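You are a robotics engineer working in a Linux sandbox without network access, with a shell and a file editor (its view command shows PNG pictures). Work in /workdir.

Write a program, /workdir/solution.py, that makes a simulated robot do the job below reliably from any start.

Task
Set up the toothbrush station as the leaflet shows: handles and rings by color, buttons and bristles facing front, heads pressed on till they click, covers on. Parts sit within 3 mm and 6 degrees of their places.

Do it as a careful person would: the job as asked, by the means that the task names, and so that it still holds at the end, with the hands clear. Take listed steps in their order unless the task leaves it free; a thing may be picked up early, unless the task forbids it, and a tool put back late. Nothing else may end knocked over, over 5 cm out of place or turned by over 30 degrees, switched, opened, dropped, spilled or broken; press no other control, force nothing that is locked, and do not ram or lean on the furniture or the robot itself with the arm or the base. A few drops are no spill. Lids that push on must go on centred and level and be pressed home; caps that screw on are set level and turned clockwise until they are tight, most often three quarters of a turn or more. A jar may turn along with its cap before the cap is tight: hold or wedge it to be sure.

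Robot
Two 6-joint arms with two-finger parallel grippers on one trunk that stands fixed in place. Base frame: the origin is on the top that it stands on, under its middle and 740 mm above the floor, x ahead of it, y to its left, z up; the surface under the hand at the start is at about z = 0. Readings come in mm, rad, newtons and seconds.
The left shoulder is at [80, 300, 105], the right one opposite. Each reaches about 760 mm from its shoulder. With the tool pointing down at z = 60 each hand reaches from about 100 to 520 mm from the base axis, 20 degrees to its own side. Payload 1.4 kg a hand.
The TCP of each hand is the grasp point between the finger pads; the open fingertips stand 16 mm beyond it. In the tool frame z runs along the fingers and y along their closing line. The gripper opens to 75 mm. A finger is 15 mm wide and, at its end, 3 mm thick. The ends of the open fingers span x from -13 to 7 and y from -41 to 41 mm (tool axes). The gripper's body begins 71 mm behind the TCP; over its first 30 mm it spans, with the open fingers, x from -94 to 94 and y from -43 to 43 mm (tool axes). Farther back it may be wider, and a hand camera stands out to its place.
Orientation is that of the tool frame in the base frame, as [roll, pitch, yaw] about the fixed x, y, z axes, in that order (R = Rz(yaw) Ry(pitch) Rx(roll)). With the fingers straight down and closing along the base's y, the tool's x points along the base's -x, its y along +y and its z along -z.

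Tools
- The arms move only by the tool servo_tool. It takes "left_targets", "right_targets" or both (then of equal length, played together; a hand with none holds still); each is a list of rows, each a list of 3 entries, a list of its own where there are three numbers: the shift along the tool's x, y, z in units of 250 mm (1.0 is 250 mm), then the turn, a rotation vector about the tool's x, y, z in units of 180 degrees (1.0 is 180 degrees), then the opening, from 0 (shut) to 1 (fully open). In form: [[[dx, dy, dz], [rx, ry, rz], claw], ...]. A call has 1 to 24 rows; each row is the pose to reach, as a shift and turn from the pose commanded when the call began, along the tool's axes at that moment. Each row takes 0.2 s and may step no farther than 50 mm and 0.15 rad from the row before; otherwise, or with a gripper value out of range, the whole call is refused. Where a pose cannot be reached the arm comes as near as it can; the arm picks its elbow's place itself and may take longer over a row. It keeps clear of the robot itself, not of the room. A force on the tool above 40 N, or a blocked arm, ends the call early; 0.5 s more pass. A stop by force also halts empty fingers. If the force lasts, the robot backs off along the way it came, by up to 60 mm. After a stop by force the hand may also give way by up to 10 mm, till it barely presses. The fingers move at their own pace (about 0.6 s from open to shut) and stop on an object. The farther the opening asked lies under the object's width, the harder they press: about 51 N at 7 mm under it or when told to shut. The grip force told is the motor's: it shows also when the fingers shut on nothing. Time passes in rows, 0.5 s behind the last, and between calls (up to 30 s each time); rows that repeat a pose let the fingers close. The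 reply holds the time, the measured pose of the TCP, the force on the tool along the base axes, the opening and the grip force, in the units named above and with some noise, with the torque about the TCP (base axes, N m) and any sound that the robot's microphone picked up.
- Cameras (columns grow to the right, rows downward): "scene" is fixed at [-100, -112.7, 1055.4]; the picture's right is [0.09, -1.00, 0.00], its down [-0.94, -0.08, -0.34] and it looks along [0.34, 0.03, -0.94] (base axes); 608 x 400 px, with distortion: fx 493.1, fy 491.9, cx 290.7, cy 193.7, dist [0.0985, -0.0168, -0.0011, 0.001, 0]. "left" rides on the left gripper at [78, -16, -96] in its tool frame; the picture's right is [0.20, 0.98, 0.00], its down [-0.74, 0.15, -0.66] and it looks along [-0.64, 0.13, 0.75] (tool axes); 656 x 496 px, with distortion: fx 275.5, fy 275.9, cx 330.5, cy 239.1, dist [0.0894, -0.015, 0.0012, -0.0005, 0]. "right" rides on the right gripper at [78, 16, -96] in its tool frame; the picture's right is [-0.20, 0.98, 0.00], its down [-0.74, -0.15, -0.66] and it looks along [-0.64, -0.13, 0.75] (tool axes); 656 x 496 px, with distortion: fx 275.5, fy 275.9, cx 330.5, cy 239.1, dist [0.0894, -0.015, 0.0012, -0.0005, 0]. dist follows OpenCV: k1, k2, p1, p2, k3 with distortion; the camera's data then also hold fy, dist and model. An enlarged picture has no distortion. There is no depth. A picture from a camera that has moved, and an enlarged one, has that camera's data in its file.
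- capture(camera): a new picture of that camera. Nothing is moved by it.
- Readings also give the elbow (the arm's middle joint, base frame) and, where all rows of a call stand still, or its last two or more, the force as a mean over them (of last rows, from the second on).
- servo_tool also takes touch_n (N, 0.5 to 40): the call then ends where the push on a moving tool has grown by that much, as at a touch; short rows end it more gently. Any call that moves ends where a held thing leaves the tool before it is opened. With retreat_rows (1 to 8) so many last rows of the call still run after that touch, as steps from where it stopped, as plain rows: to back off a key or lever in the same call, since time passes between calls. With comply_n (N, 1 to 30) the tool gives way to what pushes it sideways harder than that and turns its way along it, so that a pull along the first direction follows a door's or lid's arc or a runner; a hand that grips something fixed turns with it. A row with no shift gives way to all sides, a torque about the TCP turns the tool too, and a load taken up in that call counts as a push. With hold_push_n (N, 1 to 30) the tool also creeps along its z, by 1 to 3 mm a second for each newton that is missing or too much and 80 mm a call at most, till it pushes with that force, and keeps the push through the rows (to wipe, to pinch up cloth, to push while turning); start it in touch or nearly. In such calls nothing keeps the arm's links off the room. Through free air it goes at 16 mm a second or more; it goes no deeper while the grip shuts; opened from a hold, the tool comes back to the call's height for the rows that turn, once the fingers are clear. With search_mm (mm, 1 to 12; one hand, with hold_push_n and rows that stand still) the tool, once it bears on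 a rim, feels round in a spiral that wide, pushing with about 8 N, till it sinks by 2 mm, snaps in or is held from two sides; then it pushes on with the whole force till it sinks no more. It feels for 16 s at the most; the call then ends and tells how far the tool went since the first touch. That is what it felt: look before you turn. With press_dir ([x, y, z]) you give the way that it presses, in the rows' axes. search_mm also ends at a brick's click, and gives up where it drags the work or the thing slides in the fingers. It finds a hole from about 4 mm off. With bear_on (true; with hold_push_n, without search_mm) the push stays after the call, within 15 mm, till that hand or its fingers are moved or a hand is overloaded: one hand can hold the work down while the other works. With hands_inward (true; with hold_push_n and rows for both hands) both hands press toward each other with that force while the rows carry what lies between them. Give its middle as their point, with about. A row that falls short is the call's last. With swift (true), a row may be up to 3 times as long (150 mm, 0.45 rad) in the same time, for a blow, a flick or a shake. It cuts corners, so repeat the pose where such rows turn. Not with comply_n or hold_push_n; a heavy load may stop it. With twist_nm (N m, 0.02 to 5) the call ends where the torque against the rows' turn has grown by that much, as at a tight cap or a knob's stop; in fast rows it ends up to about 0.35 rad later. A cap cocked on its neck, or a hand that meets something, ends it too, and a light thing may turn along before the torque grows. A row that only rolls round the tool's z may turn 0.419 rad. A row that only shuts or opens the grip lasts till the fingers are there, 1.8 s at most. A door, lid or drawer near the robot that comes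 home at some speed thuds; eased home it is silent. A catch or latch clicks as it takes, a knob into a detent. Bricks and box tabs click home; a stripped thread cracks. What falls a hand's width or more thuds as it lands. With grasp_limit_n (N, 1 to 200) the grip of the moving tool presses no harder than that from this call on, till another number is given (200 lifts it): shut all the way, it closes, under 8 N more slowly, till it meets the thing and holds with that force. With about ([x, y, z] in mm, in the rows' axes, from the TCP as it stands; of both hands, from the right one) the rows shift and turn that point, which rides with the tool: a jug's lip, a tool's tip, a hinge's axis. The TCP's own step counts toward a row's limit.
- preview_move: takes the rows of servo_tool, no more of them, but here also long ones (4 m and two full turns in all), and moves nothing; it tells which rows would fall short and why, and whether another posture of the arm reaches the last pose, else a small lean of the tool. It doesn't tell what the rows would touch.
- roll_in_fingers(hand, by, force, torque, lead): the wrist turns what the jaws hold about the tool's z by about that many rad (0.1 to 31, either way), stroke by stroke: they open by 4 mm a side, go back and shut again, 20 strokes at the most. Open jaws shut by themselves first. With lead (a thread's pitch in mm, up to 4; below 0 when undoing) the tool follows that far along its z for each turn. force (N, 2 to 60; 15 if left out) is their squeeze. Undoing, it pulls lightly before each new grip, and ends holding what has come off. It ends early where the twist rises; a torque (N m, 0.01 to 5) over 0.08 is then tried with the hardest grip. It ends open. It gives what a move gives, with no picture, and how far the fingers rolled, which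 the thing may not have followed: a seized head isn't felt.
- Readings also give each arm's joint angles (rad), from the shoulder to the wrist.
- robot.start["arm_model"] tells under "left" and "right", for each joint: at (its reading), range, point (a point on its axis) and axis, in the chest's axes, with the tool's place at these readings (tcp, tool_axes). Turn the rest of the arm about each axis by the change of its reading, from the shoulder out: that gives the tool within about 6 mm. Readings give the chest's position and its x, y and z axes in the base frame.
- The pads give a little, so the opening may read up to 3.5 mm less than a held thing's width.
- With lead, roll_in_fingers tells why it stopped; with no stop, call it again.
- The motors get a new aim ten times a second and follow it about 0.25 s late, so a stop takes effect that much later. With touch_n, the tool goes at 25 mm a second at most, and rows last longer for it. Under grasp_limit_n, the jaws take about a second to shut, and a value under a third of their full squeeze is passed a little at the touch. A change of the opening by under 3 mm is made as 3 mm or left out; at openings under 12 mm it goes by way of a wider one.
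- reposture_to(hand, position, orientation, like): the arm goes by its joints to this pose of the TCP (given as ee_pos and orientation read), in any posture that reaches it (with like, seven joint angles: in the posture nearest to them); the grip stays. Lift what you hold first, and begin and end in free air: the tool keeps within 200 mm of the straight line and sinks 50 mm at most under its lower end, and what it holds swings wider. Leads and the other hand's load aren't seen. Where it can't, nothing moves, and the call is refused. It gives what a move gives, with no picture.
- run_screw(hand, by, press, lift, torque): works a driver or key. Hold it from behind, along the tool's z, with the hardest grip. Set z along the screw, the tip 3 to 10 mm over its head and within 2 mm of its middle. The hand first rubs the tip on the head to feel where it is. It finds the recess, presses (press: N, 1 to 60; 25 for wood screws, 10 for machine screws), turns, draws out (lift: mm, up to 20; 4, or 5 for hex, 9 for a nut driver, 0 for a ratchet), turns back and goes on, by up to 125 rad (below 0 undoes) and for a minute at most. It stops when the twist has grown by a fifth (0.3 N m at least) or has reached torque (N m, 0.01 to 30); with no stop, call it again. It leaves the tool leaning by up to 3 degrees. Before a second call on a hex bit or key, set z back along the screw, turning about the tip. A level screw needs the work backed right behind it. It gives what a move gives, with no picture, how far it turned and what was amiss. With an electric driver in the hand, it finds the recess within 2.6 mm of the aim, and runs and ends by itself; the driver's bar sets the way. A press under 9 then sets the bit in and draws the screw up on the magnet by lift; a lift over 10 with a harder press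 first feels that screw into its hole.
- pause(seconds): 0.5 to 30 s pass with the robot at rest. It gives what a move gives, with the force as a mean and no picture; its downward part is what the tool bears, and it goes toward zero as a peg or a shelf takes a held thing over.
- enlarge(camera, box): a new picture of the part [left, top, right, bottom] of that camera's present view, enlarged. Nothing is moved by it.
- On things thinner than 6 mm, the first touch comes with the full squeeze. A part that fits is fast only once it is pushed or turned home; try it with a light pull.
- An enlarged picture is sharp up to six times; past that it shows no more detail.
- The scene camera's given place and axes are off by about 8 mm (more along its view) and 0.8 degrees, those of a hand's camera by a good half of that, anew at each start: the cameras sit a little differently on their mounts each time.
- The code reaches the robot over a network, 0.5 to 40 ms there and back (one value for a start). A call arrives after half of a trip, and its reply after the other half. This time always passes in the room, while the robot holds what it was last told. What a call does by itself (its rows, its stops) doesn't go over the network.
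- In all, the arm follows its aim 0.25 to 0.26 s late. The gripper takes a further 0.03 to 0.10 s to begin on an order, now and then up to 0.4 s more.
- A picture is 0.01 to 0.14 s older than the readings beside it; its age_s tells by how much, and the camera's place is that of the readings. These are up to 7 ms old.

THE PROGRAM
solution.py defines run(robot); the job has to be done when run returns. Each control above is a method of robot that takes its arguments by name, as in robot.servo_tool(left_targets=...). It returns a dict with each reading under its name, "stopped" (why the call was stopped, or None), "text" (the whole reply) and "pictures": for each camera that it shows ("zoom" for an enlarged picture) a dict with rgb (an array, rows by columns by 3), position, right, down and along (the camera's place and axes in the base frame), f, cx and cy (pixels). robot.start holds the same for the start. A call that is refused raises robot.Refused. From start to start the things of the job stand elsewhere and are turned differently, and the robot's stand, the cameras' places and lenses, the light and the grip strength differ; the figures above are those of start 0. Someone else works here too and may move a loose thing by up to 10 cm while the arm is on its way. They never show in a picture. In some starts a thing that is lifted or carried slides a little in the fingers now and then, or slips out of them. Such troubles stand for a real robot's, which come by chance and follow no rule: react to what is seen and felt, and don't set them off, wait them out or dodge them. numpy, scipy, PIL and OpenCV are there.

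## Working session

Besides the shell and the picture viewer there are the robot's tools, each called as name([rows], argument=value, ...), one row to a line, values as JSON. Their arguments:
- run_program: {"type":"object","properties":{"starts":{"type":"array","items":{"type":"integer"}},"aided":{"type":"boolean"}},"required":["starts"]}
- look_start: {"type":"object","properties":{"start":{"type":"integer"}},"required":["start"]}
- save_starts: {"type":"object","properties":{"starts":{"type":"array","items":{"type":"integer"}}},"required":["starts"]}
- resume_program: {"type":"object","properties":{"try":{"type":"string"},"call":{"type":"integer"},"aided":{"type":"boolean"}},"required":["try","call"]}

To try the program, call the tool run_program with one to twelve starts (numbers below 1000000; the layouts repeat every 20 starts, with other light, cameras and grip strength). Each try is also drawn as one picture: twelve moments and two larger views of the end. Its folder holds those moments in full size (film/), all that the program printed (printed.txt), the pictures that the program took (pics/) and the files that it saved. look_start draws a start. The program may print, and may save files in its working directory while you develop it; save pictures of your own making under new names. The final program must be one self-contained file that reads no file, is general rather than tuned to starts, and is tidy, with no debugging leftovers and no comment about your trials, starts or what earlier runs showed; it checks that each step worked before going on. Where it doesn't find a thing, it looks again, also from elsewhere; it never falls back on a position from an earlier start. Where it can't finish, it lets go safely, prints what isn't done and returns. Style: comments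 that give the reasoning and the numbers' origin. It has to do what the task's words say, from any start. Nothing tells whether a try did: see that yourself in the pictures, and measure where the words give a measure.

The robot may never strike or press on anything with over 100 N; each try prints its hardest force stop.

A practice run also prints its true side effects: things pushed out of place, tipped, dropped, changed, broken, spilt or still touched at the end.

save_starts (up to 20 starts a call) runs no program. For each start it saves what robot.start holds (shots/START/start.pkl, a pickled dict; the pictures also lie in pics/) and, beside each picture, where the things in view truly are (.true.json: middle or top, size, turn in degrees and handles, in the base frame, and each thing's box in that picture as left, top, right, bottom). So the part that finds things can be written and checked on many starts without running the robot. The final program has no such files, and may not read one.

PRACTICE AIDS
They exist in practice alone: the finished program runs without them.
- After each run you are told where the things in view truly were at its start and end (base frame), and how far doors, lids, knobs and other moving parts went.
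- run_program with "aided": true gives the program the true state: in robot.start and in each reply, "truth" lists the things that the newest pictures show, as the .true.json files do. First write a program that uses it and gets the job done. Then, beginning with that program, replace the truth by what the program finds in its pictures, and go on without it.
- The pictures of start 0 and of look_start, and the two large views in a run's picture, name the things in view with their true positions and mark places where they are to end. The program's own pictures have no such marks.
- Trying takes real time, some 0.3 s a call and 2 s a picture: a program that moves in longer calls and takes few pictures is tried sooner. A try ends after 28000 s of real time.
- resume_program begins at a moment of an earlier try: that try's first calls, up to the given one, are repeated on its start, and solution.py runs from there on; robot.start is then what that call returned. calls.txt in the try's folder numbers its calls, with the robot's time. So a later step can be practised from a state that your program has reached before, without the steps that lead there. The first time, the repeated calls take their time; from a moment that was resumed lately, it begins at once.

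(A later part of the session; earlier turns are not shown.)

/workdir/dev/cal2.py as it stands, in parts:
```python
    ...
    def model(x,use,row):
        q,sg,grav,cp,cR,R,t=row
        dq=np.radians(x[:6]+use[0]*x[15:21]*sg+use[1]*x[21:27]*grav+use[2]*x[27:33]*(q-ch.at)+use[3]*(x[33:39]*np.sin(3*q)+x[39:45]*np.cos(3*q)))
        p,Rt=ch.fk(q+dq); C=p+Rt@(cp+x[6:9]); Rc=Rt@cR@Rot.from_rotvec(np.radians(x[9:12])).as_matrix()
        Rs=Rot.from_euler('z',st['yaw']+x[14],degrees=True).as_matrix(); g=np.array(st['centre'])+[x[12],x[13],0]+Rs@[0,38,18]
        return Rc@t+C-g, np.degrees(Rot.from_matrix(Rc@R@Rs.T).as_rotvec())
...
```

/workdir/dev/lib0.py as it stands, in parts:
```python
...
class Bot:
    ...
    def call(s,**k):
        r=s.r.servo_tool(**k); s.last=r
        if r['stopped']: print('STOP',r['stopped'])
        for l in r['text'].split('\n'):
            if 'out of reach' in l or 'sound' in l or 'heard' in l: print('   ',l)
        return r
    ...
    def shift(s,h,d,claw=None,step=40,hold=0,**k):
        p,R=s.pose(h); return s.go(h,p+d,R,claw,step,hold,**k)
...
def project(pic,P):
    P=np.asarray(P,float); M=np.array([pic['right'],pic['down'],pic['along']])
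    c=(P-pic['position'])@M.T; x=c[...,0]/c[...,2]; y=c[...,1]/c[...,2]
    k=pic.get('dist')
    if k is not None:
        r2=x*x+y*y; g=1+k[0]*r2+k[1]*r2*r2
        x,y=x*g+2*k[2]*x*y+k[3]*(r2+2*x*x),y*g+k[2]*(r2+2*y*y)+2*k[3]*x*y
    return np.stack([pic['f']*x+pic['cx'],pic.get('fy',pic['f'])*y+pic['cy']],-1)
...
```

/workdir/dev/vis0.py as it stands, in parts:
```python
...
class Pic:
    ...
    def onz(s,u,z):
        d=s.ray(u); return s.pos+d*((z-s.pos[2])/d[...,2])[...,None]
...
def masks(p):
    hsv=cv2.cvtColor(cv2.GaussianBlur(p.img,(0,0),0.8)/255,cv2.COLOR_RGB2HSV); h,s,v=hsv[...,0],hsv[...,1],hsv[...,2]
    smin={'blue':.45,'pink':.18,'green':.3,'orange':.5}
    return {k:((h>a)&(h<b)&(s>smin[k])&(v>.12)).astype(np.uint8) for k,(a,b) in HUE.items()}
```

View /workdir/v/b.png

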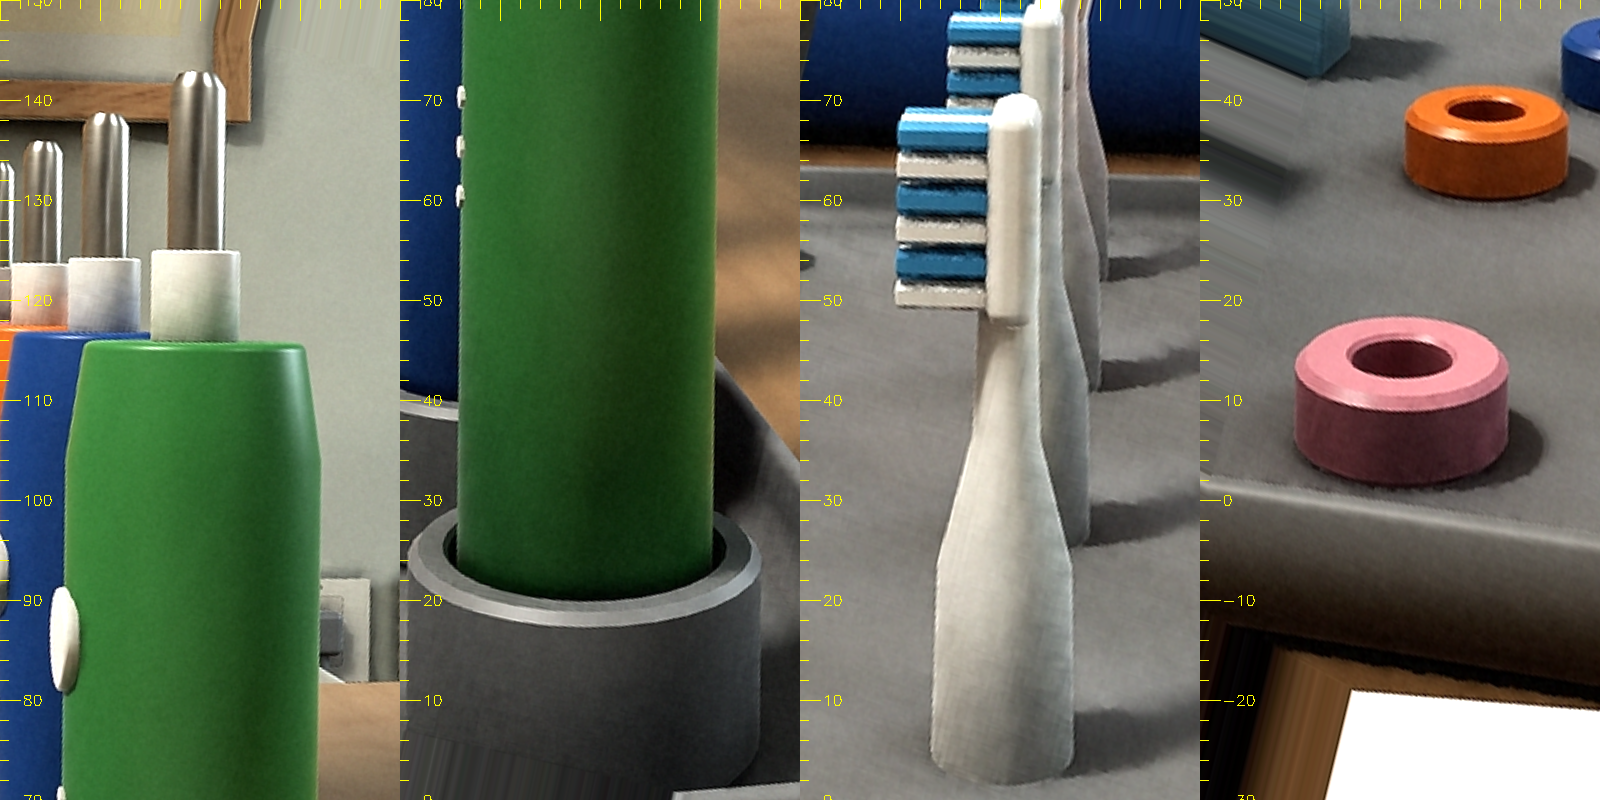

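```bash
cd /workdir
mkdir -p src; cat > src/a_geom.py <<'EOF'
import cv2
import numpy as np
from scipy.optimize import least_squares
from scipy.spatial.transform import Rotation

# ----------------------------------------------------------------------------------------------
# Geometry. Poses are 4 x 4 matrices, lengths are mm, and angles with a name of their own
# (azimuth, tilt, yaw) are degrees.
# ----------------------------------------------------------------------------------------------
UP = np.array([0.0, 0.0, 1.0])


def rot(vector):
    """The rotation matrix of a rotation vector."""
    return cv2.Rodrigues(np.asarray(vector, float))[0]


def rotvec(matrix):
    return Rotation.from_matrix(matrix).as_rotvec()


def pose(point=(0, 0, 0), matrix=np.eye(3)):
    T = np.eye(4)
    T[:3, :3], T[:3, 3] = matrix, point
    return T


def upright(point, yaw=0.0):
    return pose(point, rot(UP * np.radians(yaw)))


def inverse(T):
    return pose(-T[:3, :3].T @ T[:3, 3], T[:3, :3].T)


def carry(T, points):
    return np.asarray(points, float) @ T[:3, :3].T + T[:3, 3]


def shifted(T, by):
    return pose(T[:3, 3] + by, T[:3, :3])


def blend(A, B, share):
    turn = rotvec(A[:3, :3].T @ B[:3, :3])
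    return pose(A[:3, 3] + share * (B[:3, 3] - A[:3, 3]), A[:3, :3] @ rot(share * turn))


def gap(A, B):
    """Distance (mm) and angle (rad) between two poses."""
    return np.linalg.norm(B[:3, 3] - A[:3, 3]), np.linalg.norm(rotvec(A[:3, :3].T @ B[:3, :3]))


def yaw_of(T):
    return np.degrees(np.arctan2(T[1, 0], T[0, 0]))


def lean_of(T):
    return np.degrees(np.arccos(np.clip(T[2, 2], -1, 1)))


def wrap(angle, period=360.0):
    return (angle + period / 2) % period - period / 2


def unit(v):
    return v / (np.linalg.norm(v, axis=-1, keepdims=True) + 1e-12)


def heading(azimuth):
    return np.array([np.cos(np.radians(azimuth)), np.sin(np.radians(azimuth)), 0.0])


def hand_pose(point, azimuth, tilt):
    """Fingers tilted from straight down toward azimuth, closing line level, camera behind."""
    return pose(point, rot(UP * np.radians(azimuth)) @ rot([0, -np.radians(tilt), 0]) @ np.diag([-1.0, 1, -1]))


def attitude_of(T):
    """The azimuth and tilt of a hand_pose."""
    azimuth = np.degrees(np.arctan2(-T[0, 1], T[1, 1]))
    return azimuth, np.degrees(np.arctan2(T[:3, 2] @ heading(azimuth), -T[2, 2]))


class Chain:
    """An arm's six moving joints, from robot.start["arm_model"]."""
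    MOVING = [0, 1, 3, 4, 5, 6]

    def __init__(self, model, chest):
        self.home = np.array(model["at"])[self.MOVING]
        self.limits = np.array(model["range"])[self.MOVING]
        self.points = np.array(model["point"])[self.MOVING] + chest
        self.axes = unit(np.array(model["axis"], float)[self.MOVING])
        self.tool = pose(np.array(model["tcp"]) + chest,
                         Rotation.from_matrix(np.array(model["tool_axes"]).T).as_matrix())
        self.base = self.points[0] * [1, 1, 0]

    def links(self, q):
        """The tool's pose, and a point and the axis of each joint."""
        R, t = np.eye(3), np.zeros(3)
        points, axes = np.empty((6, 3)), np.empty((6, 3))
        for j in range(6):
            points[j], axes[j] = R @ self.points[j] + t, R @ self.axes[j]
            turn = rot(axes[j] * (q[j] - self.home[j]))
            R, t = turn @ R, turn @ (t - points[j]) + points[j]
        return pose(t, R) @ self.tool, points, axes

    def forward(self, q):
        return self.links(q)[0]

    def guess(self, T):
        """Joint angles near those of T: the shoulder faces it and the wrist rolls to its azimuth."""
        facing = np.arctan2(T[1, 3] - self.base[1], T[0, 3] - self.base[0])
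        roll = np.radians(wrap(attitude_of(T)[0] - np.degrees(facing)))
        return self.home + [facing * self.axes[0, 2], 0, 0.3, -0.3, 0, roll * self.axes[5, 2]]

    def solve(self, T, q=None):
        """The joint angles for T and how far (rad) they stay inside their ranges, -1 if out of reach."""
        q = self.guess(T) if q is None else q.copy()
        for _ in range(25):
            now, points, axes = self.links(q)
            # 200 mm, about the hand's length, makes turns comparable with shifts.
            error = np.r_[T[:3, 3] - now[:3, 3], 200 * cv2.Rodrigues(T[:3, :3] @ now[:3, :3].T)[0].ravel()]
            if np.abs(error).max() < 0.02:
                return q, min((q - self.limits[:, 0]).min(), (self.limits[:, 1] - q).min())
            J = np.hstack([np.cross(axes, now[:3, 3] - points), 200 * axes]).T
            step = np.linalg.solve(J.T @ J + 10 * np.eye(6), J.T @ error)
            q += step * min(1.0, 0.5 / np.abs(step).max())
        return q, -1.0
EOF
cat > src/b_arm.py <<'EOF'


# ----------------------------------------------------------------------------------------------
# Moving an arm
# ----------------------------------------------------------------------------------------------
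class Arm:
    """One arm, driven by poses of where its tool truly is.

    Two things part a command from the true pose. Friction: a joint stops once its command leads
    it by less than a dead band, so each joint is commanded that much ahead. Encoder offsets: they
    are measured with the hand's camera and added to the readings.
    """
    # Dead bands (rad) backward and forward, measured as command minus reading after slow moves.
    DEAD_BAND = np.array([[-7, -18, -23, -26, -20, -15], [7, 19, 15, 26, 20, 14]]) / 1000

    def __init__(self, robot, side):
        self.robot, self.side = robot, side
        self.chain = Chain(robot.start["arm_model"][side], np.array(robot.start["chest position"]))
        self.band = self.DEAD_BAND.copy()
        self.offsets = np.zeros(6)
        self.mount_shift, self.mount_turn = np.zeros(3), np.zeros(3)
        self.claw = 1.0
        self.q = self.chain.home
        self.read(robot.start)
        self.command = self.reading

    def read(self, reply):
        self.reply = reply
        self.reading = pose(reply[self.side + "_ee_pos"],
                            Rotation.from_euler("xyz", reply[self.side + "_orientation"]).as_matrix())
        self.q = self.chain.solve(self.reading, np.array(reply[self.side + "_joint angles"])[Chain.MOVING])[0]
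        self.opening = reply[self.side + "_opening"]
        self.force = np.array(reply[self.side + "_wrist_force"])

    @property
    def tool(self):
        return self.chain.forward(self.q + self.offsets)

    def joints_for(self, T, near=None):
        """The motor angles that truly put the tool at T, and their margin to the joints' ends."""
        q, margin = self.chain.solve(T, None if near is None else near + self.offsets)
        q = q - self.offsets
        if margin > -1:
            margin = min((q - self.chain.limits[:, 0]).min(), (self.chain.limits[:, 1] - q).min())
        return q, margin

    def send(self, commands, **options):
        """Plays commanded poses as the rows of one call."""
        back = inverse(self.command)
        rows = [[list((back @ T)[:3, 3] / 250), list(rotvec((back @ T)[:3, :3]) / np.pi), self.claw]
                for T in commands]
        reply = self.robot.servo_tool(**{self.side + "_targets": rows}, **options)
        self.read(reply)
        # After a stop the robot takes the measured pose as its command.
        self.command = self.reading if reply["stopped"] else commands[-1]
        return reply["stopped"]

    def follow(self, path, hold=1, **options):
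        """Runs through a list of motor angles, each joint commanded ahead by its dead band."""
        lead = self.chain.solve(self.command, self.q)[0] - self.q
        start, last, way = self.q, self.q, np.zeros(6)
        commands = []
        for q in path:
            moving = np.abs(q - last) > 4e-4
            way = np.where(moving, np.sign(q - last), way)
            # A joint that already leans the right way keeps the lead at which it stuck.
            ahead = np.where(way > 0, np.maximum(self.band[1], lead), np.minimum(self.band[0], lead))
            lead = np.where(way == 0, lead, ahead)
            last = np.where(moving, q, last)
            goal = self.chain.forward(np.clip(q + lead, self.chain.limits[:, 0] + 0.004,
                                              self.chain.limits[:, 1] - 0.004))
            before = commands[-1] if commands else self.command
            distance, angle = gap(before, goal)
            parts = int(max(distance / 48, angle / 0.145)) + 1
            commands += [blend(before, goal, (i + 1) / parts) for i in range(parts)]
        commands += commands[-1:] * hold
        for i in range(0, len(commands), 24):
            stopped = self.send(commands[i:i + 24], **options)
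            if stopped:
                return stopped
        return None

    def move(self, *goals, step=35.0, opening=None, **options):
        """Straight lines through the goals, step mm a row. Returns why it stopped, or None."""
        if opening is not None:
            self.claw = float(np.clip(opening / 75, 0, 1))
        path, before, q = [], self.tool, self.q
        for goal in goals:
            distance, angle = gap(before, goal)
            rows = int(max(distance / step, angle / min(0.12, step / 150))) + 1
            for i in range(rows):
                q = self.joints_for(blend(before, goal, (i + 1) / rows), q)[0]
                path.append(q)
            before = goal
        return self.follow(path, **options)
EOF
cat > solution.py <<'EOF'
import sys,time,pickle; sys.path.insert(0,'/workdir/dev')
for f in ('a_geom','b_arm'): exec(open(f'/workdir/src/{f}.py').read())
from lib0 import project
def run(robot):
    L=Arm(robot,'left'); R=Arm(robot,'right'); rng=np.random.default_rng(1); data=[]
    st=robot.start['truth'][0]; S=upright(st['centre'],st['yaw']); g=carry(S,[32,38,18])
    L.move(hand_pose(L.tool[:3,3]+[0,0,70],0,18)); R.move(hand_pose([250,-380,170],-20,10))
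    T=hand_pose(g+[0,0,50],-70,25)
    L.move(hand_pose([330,100,210],-40,25),shifted(T,[0,0,80]),T)
    pic=robot.capture(camera='left')['pictures']['left']; u=project(pic,g)
    box=[int(u[0]-110),int(u[1]-83),int(u[0]+110),int(u[1]+83)]
    def rec(kind,T,shoot=True):
        data.append((kind,T,L.tool,L.q,L.chain.solve(L.command,L.q)[0],robot.enlarge(camera='left',box=box)['pictures']['zoom'] if shoot else None))
    rec('first',T)
    for i in range(7):
        T1=shifted(T,np.r_[rng.uniform(-5,5,2),0])
        L.move(shifted(T1,[0,0,12]),step=10); rec('up',shifted(T1,[0,0,12]),False)
        L.move(T1,step=4); rec('down',T1)
        L.move(T1,step=4); rec('again',T1,False)
        T1=shifted(T1,np.r_[rng.uniform(-2,2,2),-1])
        L.move(T1,step=4); rec('corr',T1)
        L.move(T1,step=4); rec('again',T1)
        T1=shifted(T1,[0,0,-4]); L.move(T1,step=2); rec('sink',T1)
        T1=shifted(T1,[0,0,-4]); L.move(T1,step=2); rec('sink',T1)
    pickle.dump((robot.start,data),open('data.pkl','wb'))
EOF
```

```text
(no output)
```

run_program(starts=[14,3], aided=true)

```text
start 14: the program ran to its end; ended at 64 s after 89 calls; force stops 0; side effects: none; picture: runs/008_start14/film.png
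truly, at the start (base frame, mm): toothbrush station middle [312.0, -68.0, 18.0], turned 9.0 degrees; drip insert middle [239.0, -430.0, 12.0], turned -89.0 degrees; rinsing tumbler middle [337.0, -494.0, 40.0], turned -89.0 degrees; travel toothpaste middle [334.0, -358.0, 47.0], turned -89.0 degrees; floss pot middle [336.0, -424.0, 21.0], turned -89.0 degrees; blue brush handle middle [403.0, 160.0, 74.0], turned -90.0 degrees; blue name ring middle [282.0, 220.0, 9.0], turned -90.0 degrees; bristle cover middle [225.0, 280.0, 19.0], turned -90.0 degrees; pink brush handle middle [403.0, 280.0, 74.0], turned -90.0 degrees; pink name ring middle [282.0, 100.0, 9.0], turned -90.0 degrees; bristle cover middle [225.0, 220.0, 19.0], turned -90.0 degrees; green brush handle middle [403.0, 100.0, 74.0], turned -90.0 degrees; green name ring middle [282.0, 280.0, 9.0], turned -90.0 degrees; bristle cover middle [225.0, 160.0, 19.0], turned -90.0 degrees; orange brush handle middle [403.0, 220.0, 74.0], turned -90.0 degrees; orange name ring middle [270.0, 180.0, 9.0], turned -62.0 degrees
truly, at the end (base frame, mm): toothbrush station middle [312.0, -68.0, 18.0], turned 9.0 degrees; drip insert middle [239.0, -430.0, 12.0], turned -89.0 degrees; rinsing tumbler middle [337.0, -494.0, 40.0], turned -89.0 degrees; travel toothpaste middle [334.0, -358.0, 47.0], turned -89.0 degrees; floss pot middle [336.0, -424.0, 21.0], turned -89.0 degrees; blue brush handle middle [403.0, 160.0, 74.0], turned -90.0 degrees; blue name ring middle [282.0, 220.0, 9.0], turned -90.0 degrees; bristle cover middle [225.0, 280.0, 19.0], turned -90.0 degrees; pink brush handle middle [403.0, 280.0, 74.0], turned -90.0 degrees; pink name ring middle [282.0, 100.0, 9.0], turned -90.0 degrees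; bristle cover middle [225.0, 220.0, 19.0], turned -90.0 degrees; green brush handle middle [403.0, 100.0, 74.0], turned -90.0 degrees; green name ring middle [282.0, 280.0, 9.0], turned -90.0 degrees; bristle cover middle [225.0, 160.0, 19.0], turned -90.0 degrees; orange brush handle middle [403.0, 220.0, 74.0], turned -90.0 degrees; orange name ring middle [270.0, 180.0, 9.0], turned -62.0 degrees

start 3: the program ran to its end; ended at 63 s after 89 calls; force stops 0; side effects: none; picture: runs/008_start3/film.png
truly, at the start (base frame, mm): toothbrush station middle [292.0, -64.0, 18.0], turned 164.0 degrees; drip insert middle [232.0, -452.0, 12.0], turned -95.0 degrees; rinsing tumbler middle [323.0, -526.0, 40.0], turned -95.0 degrees; travel toothpaste middle [335.0, -391.0, 47.0], turned -95.0 degrees; floss pot middle [329.0, -457.0, 21.0], turned -95.0 degrees; blue brush handle middle [403.0, 160.0, 74.0], turned -90.0 degrees; blue name ring middle [282.0, 220.0, 9.0], turned -90.0 degrees; bristle cover middle [227.0, 295.0, 19.0], turned -26.0 degrees; pink brush handle middle [403.0, 280.0, 74.0], turned -90.0 degrees; pink name ring middle [282.0, 100.0, 9.0], turned -90.0 degrees; bristle cover middle [244.0, 213.0, 19.0], turned 129.0 degrees; green brush handle middle [403.0, 100.0, 74.0], turned -90.0 degrees; green name ring middle [270.0, 291.0, 9.0], turned 34.0 degrees; bristle cover middle [225.0, 160.0, 19.0], turned -90.0 degrees; orange brush handle middle [403.0, 220.0, 74.0], turned -90.0 degrees; orange name ring middle [282.0, 160.0, 9.0], turned -90.0 degrees
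truly, at the end (base frame, mm): toothbrush station middle [292.0, -64.0, 18.0], turned 164.0 degrees; drip insert middle [232.0, -452.0, 12.0], turned -95.0 degrees; rinsing tumbler middle [323.0, -526.0, 40.0], turned -95.0 degrees; travel toothpaste middle [335.0, -391.0, 47.0], turned -95.0 degrees; floss pot middle [329.0, -457.0, 21.0], turned -95.0 degrees; blue brush handle middle [403.0, 160.0, 74.0], turned -90.0 degrees; pink brush handle middle [403.0, 280.0, 74.0], turned -90.0 degrees; green brush handle middle [403.0, 100.0, 74.0], turned -90.0 degrees; bristle cover middle [225.0, 160.0, 19.0], turned -90.0 degrees; orange brush handle middle [403.0, 220.0, 74.0], turned -90.0 degrees; bristle cover middle [225.0, 100.0, 19.0], turned -90.0 degrees; sonic brush head middle [339.0, 280.0, 37.0], turned -90.0 degrees; sonic brush head middle [339.0, 220.0, 37.0], turned -90.0 degrees; sonic brush head middle [339.0, 160.0, 37.0], turned -90.0 degrees; gray sundries tray middle [282.0, -457.0, 7.0], turned -95.0 degrees; gray brush tray middle [315.0, 190.0, 12.0], turned -90.0 degrees
```

```bash
cd /workdir; cat > dev/t.py <<'EOF'
import sys,pickle; sys.path.insert(0,'dev')
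from vis0 import *
exec(open('src/a_geom.py').read())
for s in (14,3):
    start,data=pickle.load(open(f'runs/008_start{s}/data.pkl','rb')); prev=None; K={}; dev=[]
    for kind,T,tool,q,qc,pic in data:
        F=rot(UP*np.radians(-70)); e=F.T@(tool[:3,3]-T[:3,3]); K.setdefault(kind,[]).append(e)
        if pic is None: continue
        p=Pic(pic); m=masks(p)['green']; cs,_=cv2.findContours(m,cv2.RETR_EXTERNAL,cv2.CHAIN_APPROX_NONE); c=max(cs,key=cv2.contourArea)[:,0]
        def res(x):
            P=p.onz(c,36+x[2]); return np.linalg.norm(P[:,:2]-x[:2],axis=1)-19.9
        P=p.onz(c,36); x=least_squares(res,np.r_[P[:,:2].mean(0),0],loss='soft_l1',f_scale=.2).x
        x=F.T@x
        if prev is not None: dev.append((kind,x-prev))
        prev=x
    for k,v in K.items(): print(s,k,'reading err mean',np.mean(v,0),'rms',np.sqrt(np.mean(np.square(v),0)))
    for k in K:
        d=[x for kk,x in dev if kk==k]
        if d: print('   hidden change',k,'rms',np.sqrt(np.mean(np.square(d),0)),'max',np.abs(d).max(0))
    if s==14:
      for i in range(1,15): print(data[i][0],((data[i][3]-data[i-1][3])*1000).round(1),'lead',((data[i][4]-data[i][3])*1000).round(0),'err',((data[i][3]-Chain(start['arm_model']['left'],np.array(start['chest position'])).solve(data[i][1])[0])*1000).round(1))
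EOF
python3 dev/t.py
```

```text
14 first reading err mean [ 0.78 -2.05 -0.3 ] rms [0.78 2.05 0.3 ]
14 up reading err mean [-1.19 -0.54 -1.99] rms [1.34 1.   3.08]
14 down reading err mean [1.44 0.43 0.91] rms [1.48 0.87 2.11]
14 again reading err mean [-0.98 -0.22 -0.81] rms [1.86 1.15 1.85]
14 corr reading err mean [-0.32  0.19  0.43] rms [1.37 1.28 1.1 ]
14 sink reading err mean [1.17 0.52 0.01] rms [1.51 1.68 1.53]
   hidden change down rms [1.09 1.53 1.03] max [2.27 2.93 1.78]
   hidden change again rms [1.3  2.02 1.1 ] max [2.49 3.52 1.6 ]
   hidden change corr rms [0.74 1.27 0.98] max [1.39 2.51 1.7 ]
   hidden change sink rms [1.15 2.62 0.84] max [1.74 4.   1.7 ]
up [-12.6  -5.3 -21.7  43.1  -8.2 -11.3] lead [ -8. -29. -27.  27. -17. -12.] err [ 0.7 11.5  4.  -0.6 -4.2 -3.5]
down [ -0.2  -5.7  36.3 -51.6   3.9   5. ] lead [ -8. -31.  17. -20.  20.  13.] err [ 0.4  1.7 -1.8 -6.  -0.3  1.5]
again [ 0.2 -2.2  1.8 12.1  6.5 -1.7] lead [ -9. -31.  17.  20.  14. -15.] err [ 0.7 -0.5 -0.   6.1  6.2 -0.2]
corr [ -0.1 -14.9  23.6 -19.8  -5.2  -4.7] lead [-10. -24.   9. -19. -21. -10.] err [ 0.9 -7.   8.  -6.6  1.2 -4.5]
again [-1.1  1.4 -3.2  9.1 -2.3  4.1] lead [ -9.  25. -28.  23. -20.  14.] err [-0.2 -5.5  4.8  2.6 -1.1 -0.4]
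sink [ -4.1  17.    5.1 -23.2   2.9   0.1] lead [ -5.  15.  18. -21.  18.  15.] err [-4.3  9.5 -3.4 -5.4  1.9 -0.3]
sink [  6.8  -0.2  17.  -15.   -4.5   0.5] lead [  4. -25.  18. -21. -17.  14.] err [ 2.5  7.1  0.5 -5.2 -2.6  0.2]
up [  6.6   2.1 -99.6  97.5   5.9   7.8] lead [ 11.  20. -21.  19.  22.  19.] err [-3.9 -0.8 -1.7  6.8 -1.9 -4.1]
down [  3.9   0.8  40.5 -54.7   1.4  10.2] lead [ 11.  24.  19. -24.  22.  12.] err [-0.  -4.  -3.5 -1.7 -0.5  6.1]
again [ 1.2  5.6  3.4  8.8  7.2 -3.5] lead [ 10.  22.  19.  19.  16. -18.] err [ 1.2  1.6 -0.1  7.2  6.7  2.6]
corr [ -6.3   2.3  -3.9 -17.3  -4.4  -7.3] lead [ -4.  23. -22. -18. -23. -15.] err [-3.3 -1.  -1.  -8.4  3.  -3. ]
again [ 5.4  2.3  3.1 15.7 -7.2  1.6] lead [  5.  22.  13.  19. -19.  15.] err [ 2.1  1.2  2.1  7.2 -4.2 -1.4]
sink [ -5.    0.3   6.1 -22.7   9.1   4.4] lead [ -4.  22.  20. -26.  15.  12.] err [-2.8 -0.3 -5.3 -0.2  4.9  3. ]
sink [  6.    1.5  21.1 -18.5  -5.4  -3.4] lead [  4.  23.  18. -22. -20. -15.] err [ 3.1 -0.8  2.7 -3.5 -0.5 -0.4]
3 first reading err mean [-1.7  -5.52 -1.3 ] rms [1.7  5.52 1.3 ]
3 up reading err mean [ 0.02 -0.33 -2.39] rms [0.8  1.02 4.04]
3 down reading err mean [-0.08  0.86 -0.26] rms [0.55 1.72 1.84]
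3 again reading err mean [-0.44 -0.27 -0.55] rms [0.9  1.07 1.26]
3 corr reading err mean [-0.42 -0.12 -0.5 ] rms [1.12 1.07 1.23]
3 sink reading err mean [ 0.19 -0.33  0.09] rms [0.78 1.45 1.42]
   hidden change down rms [0.88 1.67 0.94] max [1.41 2.34 1.65]
   hidden change again rms [0.52 2.19 0.51] max [0.96 3.62 1.2 ]
   hidden change corr rms [0.33 1.39 0.84] max [0.55 2.73 1.54]
   hidden change sink rms [0.41 2.48 0.54] max [0.9  3.94 1.04]
```

```bash
cd /workdir && ls -la . src dev runs && cat src/a_geom.py src/b_arm.py
```

```text
.:
total 44
drwxr-xr-x  9 agent agent 4096 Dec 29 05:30 .
drwxr-xr-x 22 root  root  4096 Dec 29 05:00 ..
drwxr-xr-x  3 agent agent 4096 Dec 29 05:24 dev
drwxr-xr-x  2 agent agent 4096 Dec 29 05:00 pics
drwxr-xr-x 13 agent agent 4096 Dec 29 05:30 runs
drwxr-xr-x 22 agent agent 4096 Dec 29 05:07 shots
-rw-r--r--  1 agent agent 1454 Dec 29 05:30 solution.py
drwxr-xr-x  2 agent agent 4096 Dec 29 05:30 src
drwxr-xr-x  3 agent agent 4096 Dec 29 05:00 start0
drwxr-xr-x  2 agent agent 4096 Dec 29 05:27 v

dev:
total 8152
drwxr-xr-x 3 agent agent    4096 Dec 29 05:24 .
drwxr-xr-x 9 agent agent    4096 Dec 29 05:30 ..
drwxr-xr-x 2 agent agent    4096 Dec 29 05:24 __pycache__
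-rw-r--r-- 1 agent agent 8299143 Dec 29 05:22 cal1.pkl
-rw-r--r-- 1 agent agent    3849 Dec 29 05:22 cal1.py
-rw-r--r-- 1 agent agent    1930 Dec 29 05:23 cal2.py
-rw-r--r-- 1 agent agent    1503 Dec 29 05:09 kin.py
-rw-r--r-- 1 agent agent    2962 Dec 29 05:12 lib0.py
-rw-r--r-- 1 agent agent     960 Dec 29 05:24 lib1.py
-rwxr-xr-x 1 agent agent     977 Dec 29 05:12 mont.py
-rw-r--r-- 1 agent agent    1341 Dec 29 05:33 t.py
-rw-r--r-- 1 agent agent    1747 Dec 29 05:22 vis0.py

runs:
total 52
drwxr-xr-x 13 agent agent 4096 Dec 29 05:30 .
drwxr-xr-x  9 agent agent 4096 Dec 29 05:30 ..
drwxr-xr-x  3 agent agent 4096 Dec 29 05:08 002_start2
drwxr-xr-x  4 agent agent 4096 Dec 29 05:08 003_start2
drwxr-xr-x  4 agent agent 4096 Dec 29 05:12 004_start14
drwxr-xr-x  4 agent agent 4096 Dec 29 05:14 005_start2
drwxr-xr-x  4 agent agent 4096 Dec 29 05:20 006_start14
drwxr-xr-x  4 agent agent 4096 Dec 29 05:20 006_start3
drwxr-xr-x  4 agent agent 4096 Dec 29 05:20 006_start4
drwxr-xr-x  4 agent agent 4096 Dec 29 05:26 007_start14
drwxr-xr-x  4 agent agent 4096 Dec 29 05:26 007_start3
drwxr-xr-x  4 agent agent 4096 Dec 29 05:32 008_start14
drwxr-xr-x  4 agent agent 4096 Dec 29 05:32 008_start3

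src:
total 24
drwxr-xr-x 2 agent agent 4096 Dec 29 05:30 .
drwxr-xr-x 9 agent agent 4096 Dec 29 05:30 ..
-rw-r--r-- 1 agent agent 4619 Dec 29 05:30 a_geom.py
-rw-r--r-- 1 agent agent 4722 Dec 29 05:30 b_arm.py
import cv2
import numpy as np
from scipy.optimize import least_squares
from scipy.spatial.transform import Rotation

# ----------------------------------------------------------------------------------------------
# Geometry. Poses are 4 x 4 matrices, lengths are mm, and angles with a name of their own
# (azimuth, tilt, yaw) are degrees.
# ----------------------------------------------------------------------------------------------
UP = np.array([0.0, 0.0, 1.0])


def rot(vector):
    """The rotation matrix of a rotation vector."""
    return cv2.Rodrigues(np.asarray(vector, float))[0]


def rotvec(matrix):
    return Rotation.from_matrix(matrix).as_rotvec()


def pose(point=(0, 0, 0), matrix=np.eye(3)):
    T = np.eye(4)
    T[:3, :3], T[:3, 3] = matrix, point
    return T


def upright(point, yaw=0.0):
    return pose(point, rot(UP * np.radians(yaw)))


def inverse(T):
    return pose(-T[:3, :3].T @ T[:3, 3], T[:3, :3].T)


def carry(T, points):
    return np.asarray(points, float) @ T[:3, :3].T + T[:3, 3]


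def shifted(T, by):
    return pose(T[:3, 3] + by, T[:3, :3])


def blend(A, B, share):
    turn = rotvec(A[:3, :3].T @ B[:3, :3])
    return pose(A[:3, 3] + share * (B[:3, 3] - A[:3, 3]), A[:3, :3] @ rot(share * turn))


def gap(A, B):
    """Distance (mm) and angle (rad) between two poses."""
    return np.linalg.norm(B[:3, 3] - A[:3, 3]), np.linalg.norm(rotvec(A[:3, :3].T @ B[:3, :3]))


def yaw_of(T):
    return np.degrees(np.arctan2(T[1, 0], T[0, 0]))


def lean_of(T):
    return np.degrees(np.arccos(np.clip(T[2, 2], -1, 1)))


def wrap(angle, period=360.0):
    return (angle + period / 2) % period - period / 2


def unit(v):
    return v / (np.linalg.norm(v, axis=-1, keepdims=True) + 1e-12)


def heading(azimuth):
    return np.array([np.cos(np.radians(azimuth)), np.sin(np.radians(azimuth)), 0.0])


def hand_pose(point, azimuth, tilt):
    """Fingers tilted from straight down toward azimuth, closing line level, camera behind."""
    return pose(point, rot(UP * np.radians(azimuth)) @ rot([0, -np.radians(tilt), 0]) @ np.diag([-1.0, 1, -1]))


def attitude_of(T):
    """The azimuth and tilt of a hand_pose."""
    azimuth = np.degrees(np.arctan2(-T[0, 1], T[1, 1]))
    return azimuth, np.degrees(np.arctan2(T[:3, 2] @ heading(azimuth), -T[2, 2]))


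class Chain:
    """An arm's six moving joints, from robot.start["arm_model"]."""
    MOVING = [0, 1, 3, 4, 5, 6]

    def __init__(self, model, chest):
        self.home = np.array(model["at"])[self.MOVING]
        self.limits = np.array(model["range"])[self.MOVING]
        self.points = np.array(model["point"])[self.MOVING] + chest
        self.axes = unit(np.array(model["axis"], float)[self.MOVING])
        self.tool = pose(np.array(model["tcp"]) + chest,
                         Rotation.from_matrix(np.array(model["tool_axes"]).T).as_matrix())
        self.base = self.points[0] * [1, 1, 0]

    def links(self, q):
        """The tool's pose, and a point and the axis of each joint."""
        R, t = np.eye(3), np.zeros(3)
        points, axes = np.empty((6, 3)), np.empty((6, 3))
        for j in range(6):
            points[j], axes[j] = R @ self.points[j] + t, R @ self.axes[j]
            turn = rot(axes[j] * (q[j] - self.home[j]))
            R, t = turn @ R, turn @ (t - points[j]) + points[j]
        return pose(t, R) @ self.tool, points, axes

    def forward(self, q):
        return self.links(q)[0]

    def guess(self, T):
        """Joint angles near those of T: the shoulder faces it and the wrist rolls to its azimuth."""
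        facing = np.arctan2(T[1, 3] - self.base[1], T[0, 3] - self.base[0])
        roll = np.radians(wrap(attitude_of(T)[0] - np.degrees(facing)))
        return self.home + [facing * self.axes[0, 2], 0, 0.3, -0.3, 0, roll * self.axes[5, 2]]

    def solve(self, T, q=None):
        """The joint angles for T and how far (rad) they stay inside their ranges, -1 if out of reach."""
        q = self.guess(T) if q is None else q.copy()
        for _ in range(25):
            now, points, axes = self.links(q)
            # 200 mm, about the hand's length, makes turns comparable with shifts.
            error = np.r_[T[:3, 3] - now[:3, 3], 200 * cv2.Rodrigues(T[:3, :3] @ now[:3, :3].T)[0].ravel()]
            if np.abs(error).max() < 0.02:
                return q, min((q - self.limits[:, 0]).min(), (self.limits[:, 1] - q).min())
            J = np.hstack([np.cross(axes, now[:3, 3] - points), 200 * axes]).T
            step = np.linalg.solve(J.T @ J + 10 * np.eye(6), J.T @ error)
            q += step * min(1.0, 0.5 / np.abs(step).max())
        return q, -1.0


# ----------------------------------------------------------------------------------------------
# Moving an arm
# ----------------------------------------------------------------------------------------------
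class Arm:
    """One arm, driven by poses of where its tool truly is.

    Two things part a command from the true pose. Friction: a joint stops once its command leads
    it by less than a dead band, so each joint is commanded that much ahead. Encoder offsets: they
    are measured with the hand's camera and added to the readings.
    """
    # Dead bands (rad) backward and forward, measured as command minus reading after slow moves.
    DEAD_BAND = np.array([[-7, -18, -23, -26, -20, -15], [7, 19, 15, 26, 20, 14]]) / 1000

    def __init__(self, robot, side):
        self.robot, self.side = robot, side
        self.chain = Chain(robot.start["arm_model"][side], np.array(robot.start["chest position"]))
        self.band = self.DEAD_BAND.copy()
        self.offsets = np.zeros(6)
        self.mount_shift, self.mount_turn = np.zeros(3), np.zeros(3)
        self.claw = 1.0
        self.q = self.chain.home
        self.read(robot.start)
        self.command = self.reading

    def read(self, reply):
        self.reply = reply
        self.reading = pose(reply[self.side + "_ee_pos"],
                            Rotation.from_euler("xyz", reply[self.side + "_orientation"]).as_matrix())
        self.q = self.chain.solve(self.reading, np.array(reply[self.side + "_joint angles"])[Chain.MOVING])[0]
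        self.opening = reply[self.side + "_opening"]
        self.force = np.array(reply[self.side + "_wrist_force"])

    @property
    def tool(self):
        return self.chain.forward(self.q + self.offsets)

    def joints_for(self, T, near=None):
        """The motor angles that truly put the tool at T, and their margin to the joints' ends."""
        q, margin = self.chain.solve(T, None if near is None else near + self.offsets)
        q = q - self.offsets
        if margin > -1:
            margin = min((q - self.chain.limits[:, 0]).min(), (self.chain.limits[:, 1] - q).min())
        return q, margin

    def send(self, commands, **options):
        """Plays commanded poses as the rows of one call."""
        back = inverse(self.command)
        rows = [[list((back @ T)[:3, 3] / 250), list(rotvec((back @ T)[:3, :3]) / np.pi), self.claw]
                for T in commands]
        reply = self.robot.servo_tool(**{self.side + "_targets": rows}, **options)
        self.read(reply)
        # After a stop the robot takes the measured pose as its command.
        self.command = self.reading if reply["stopped"] else commands[-1]
        return reply["stopped"]

    def follow(self, path, hold=1, **options):
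        """Runs through a list of motor angles, each joint commanded ahead by its dead band."""
        lead = self.chain.solve(self.command, self.q)[0] - self.q
        start, last, way = self.q, self.q, np.zeros(6)
        commands = []
        for q in path:
            moving = np.abs(q - last) > 4e-4
            way = np.where(moving, np.sign(q - last), way)
            # A joint that already leans the right way keeps the lead at which it stuck.
            ahead = np.where(way > 0, np.maximum(self.band[1], lead), np.minimum(self.band[0], lead))
            lead = np.where(way == 0, lead, ahead)
            last = np.where(moving, q, last)
            goal = self.chain.forward(np.clip(q + lead, self.chain.limits[:, 0] + 0.004,
                                              self.chain.limits[:, 1] - 0.004))
            before = commands[-1] if commands else self.command
            distance, angle = gap(before, goal)
            parts = int(max(distance / 48, angle / 0.145)) + 1
            commands += [blend(before, goal, (i + 1) / parts) for i in range(parts)]
        commands += commands[-1:] * hold
        for i in range(0, len(commands), 24):
            stopped = self.send(commands[i:i + 24], **options)
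            if stopped:
                return stopped
        return None

    def move(self, *goals, step=35.0, opening=None, **options):
        """Straight lines through the goals, step mm a row. Returns why it stopped, or None."""
        if opening is not None:
            self.claw = float(np.clip(opening / 75, 0, 1))
        path, before, q = [], self.tool, self.q
        for goal in goals:
            distance, angle = gap(before, goal)
            rows = int(max(distance / step, angle / min(0.12, step / 150))) + 1
            for i in range(rows):
                q = self.joints_for(blend(before, goal, (i + 1) / rows), q)[0]
                path.append(q)
            before = goal
        return self.follow(path, **options)
```

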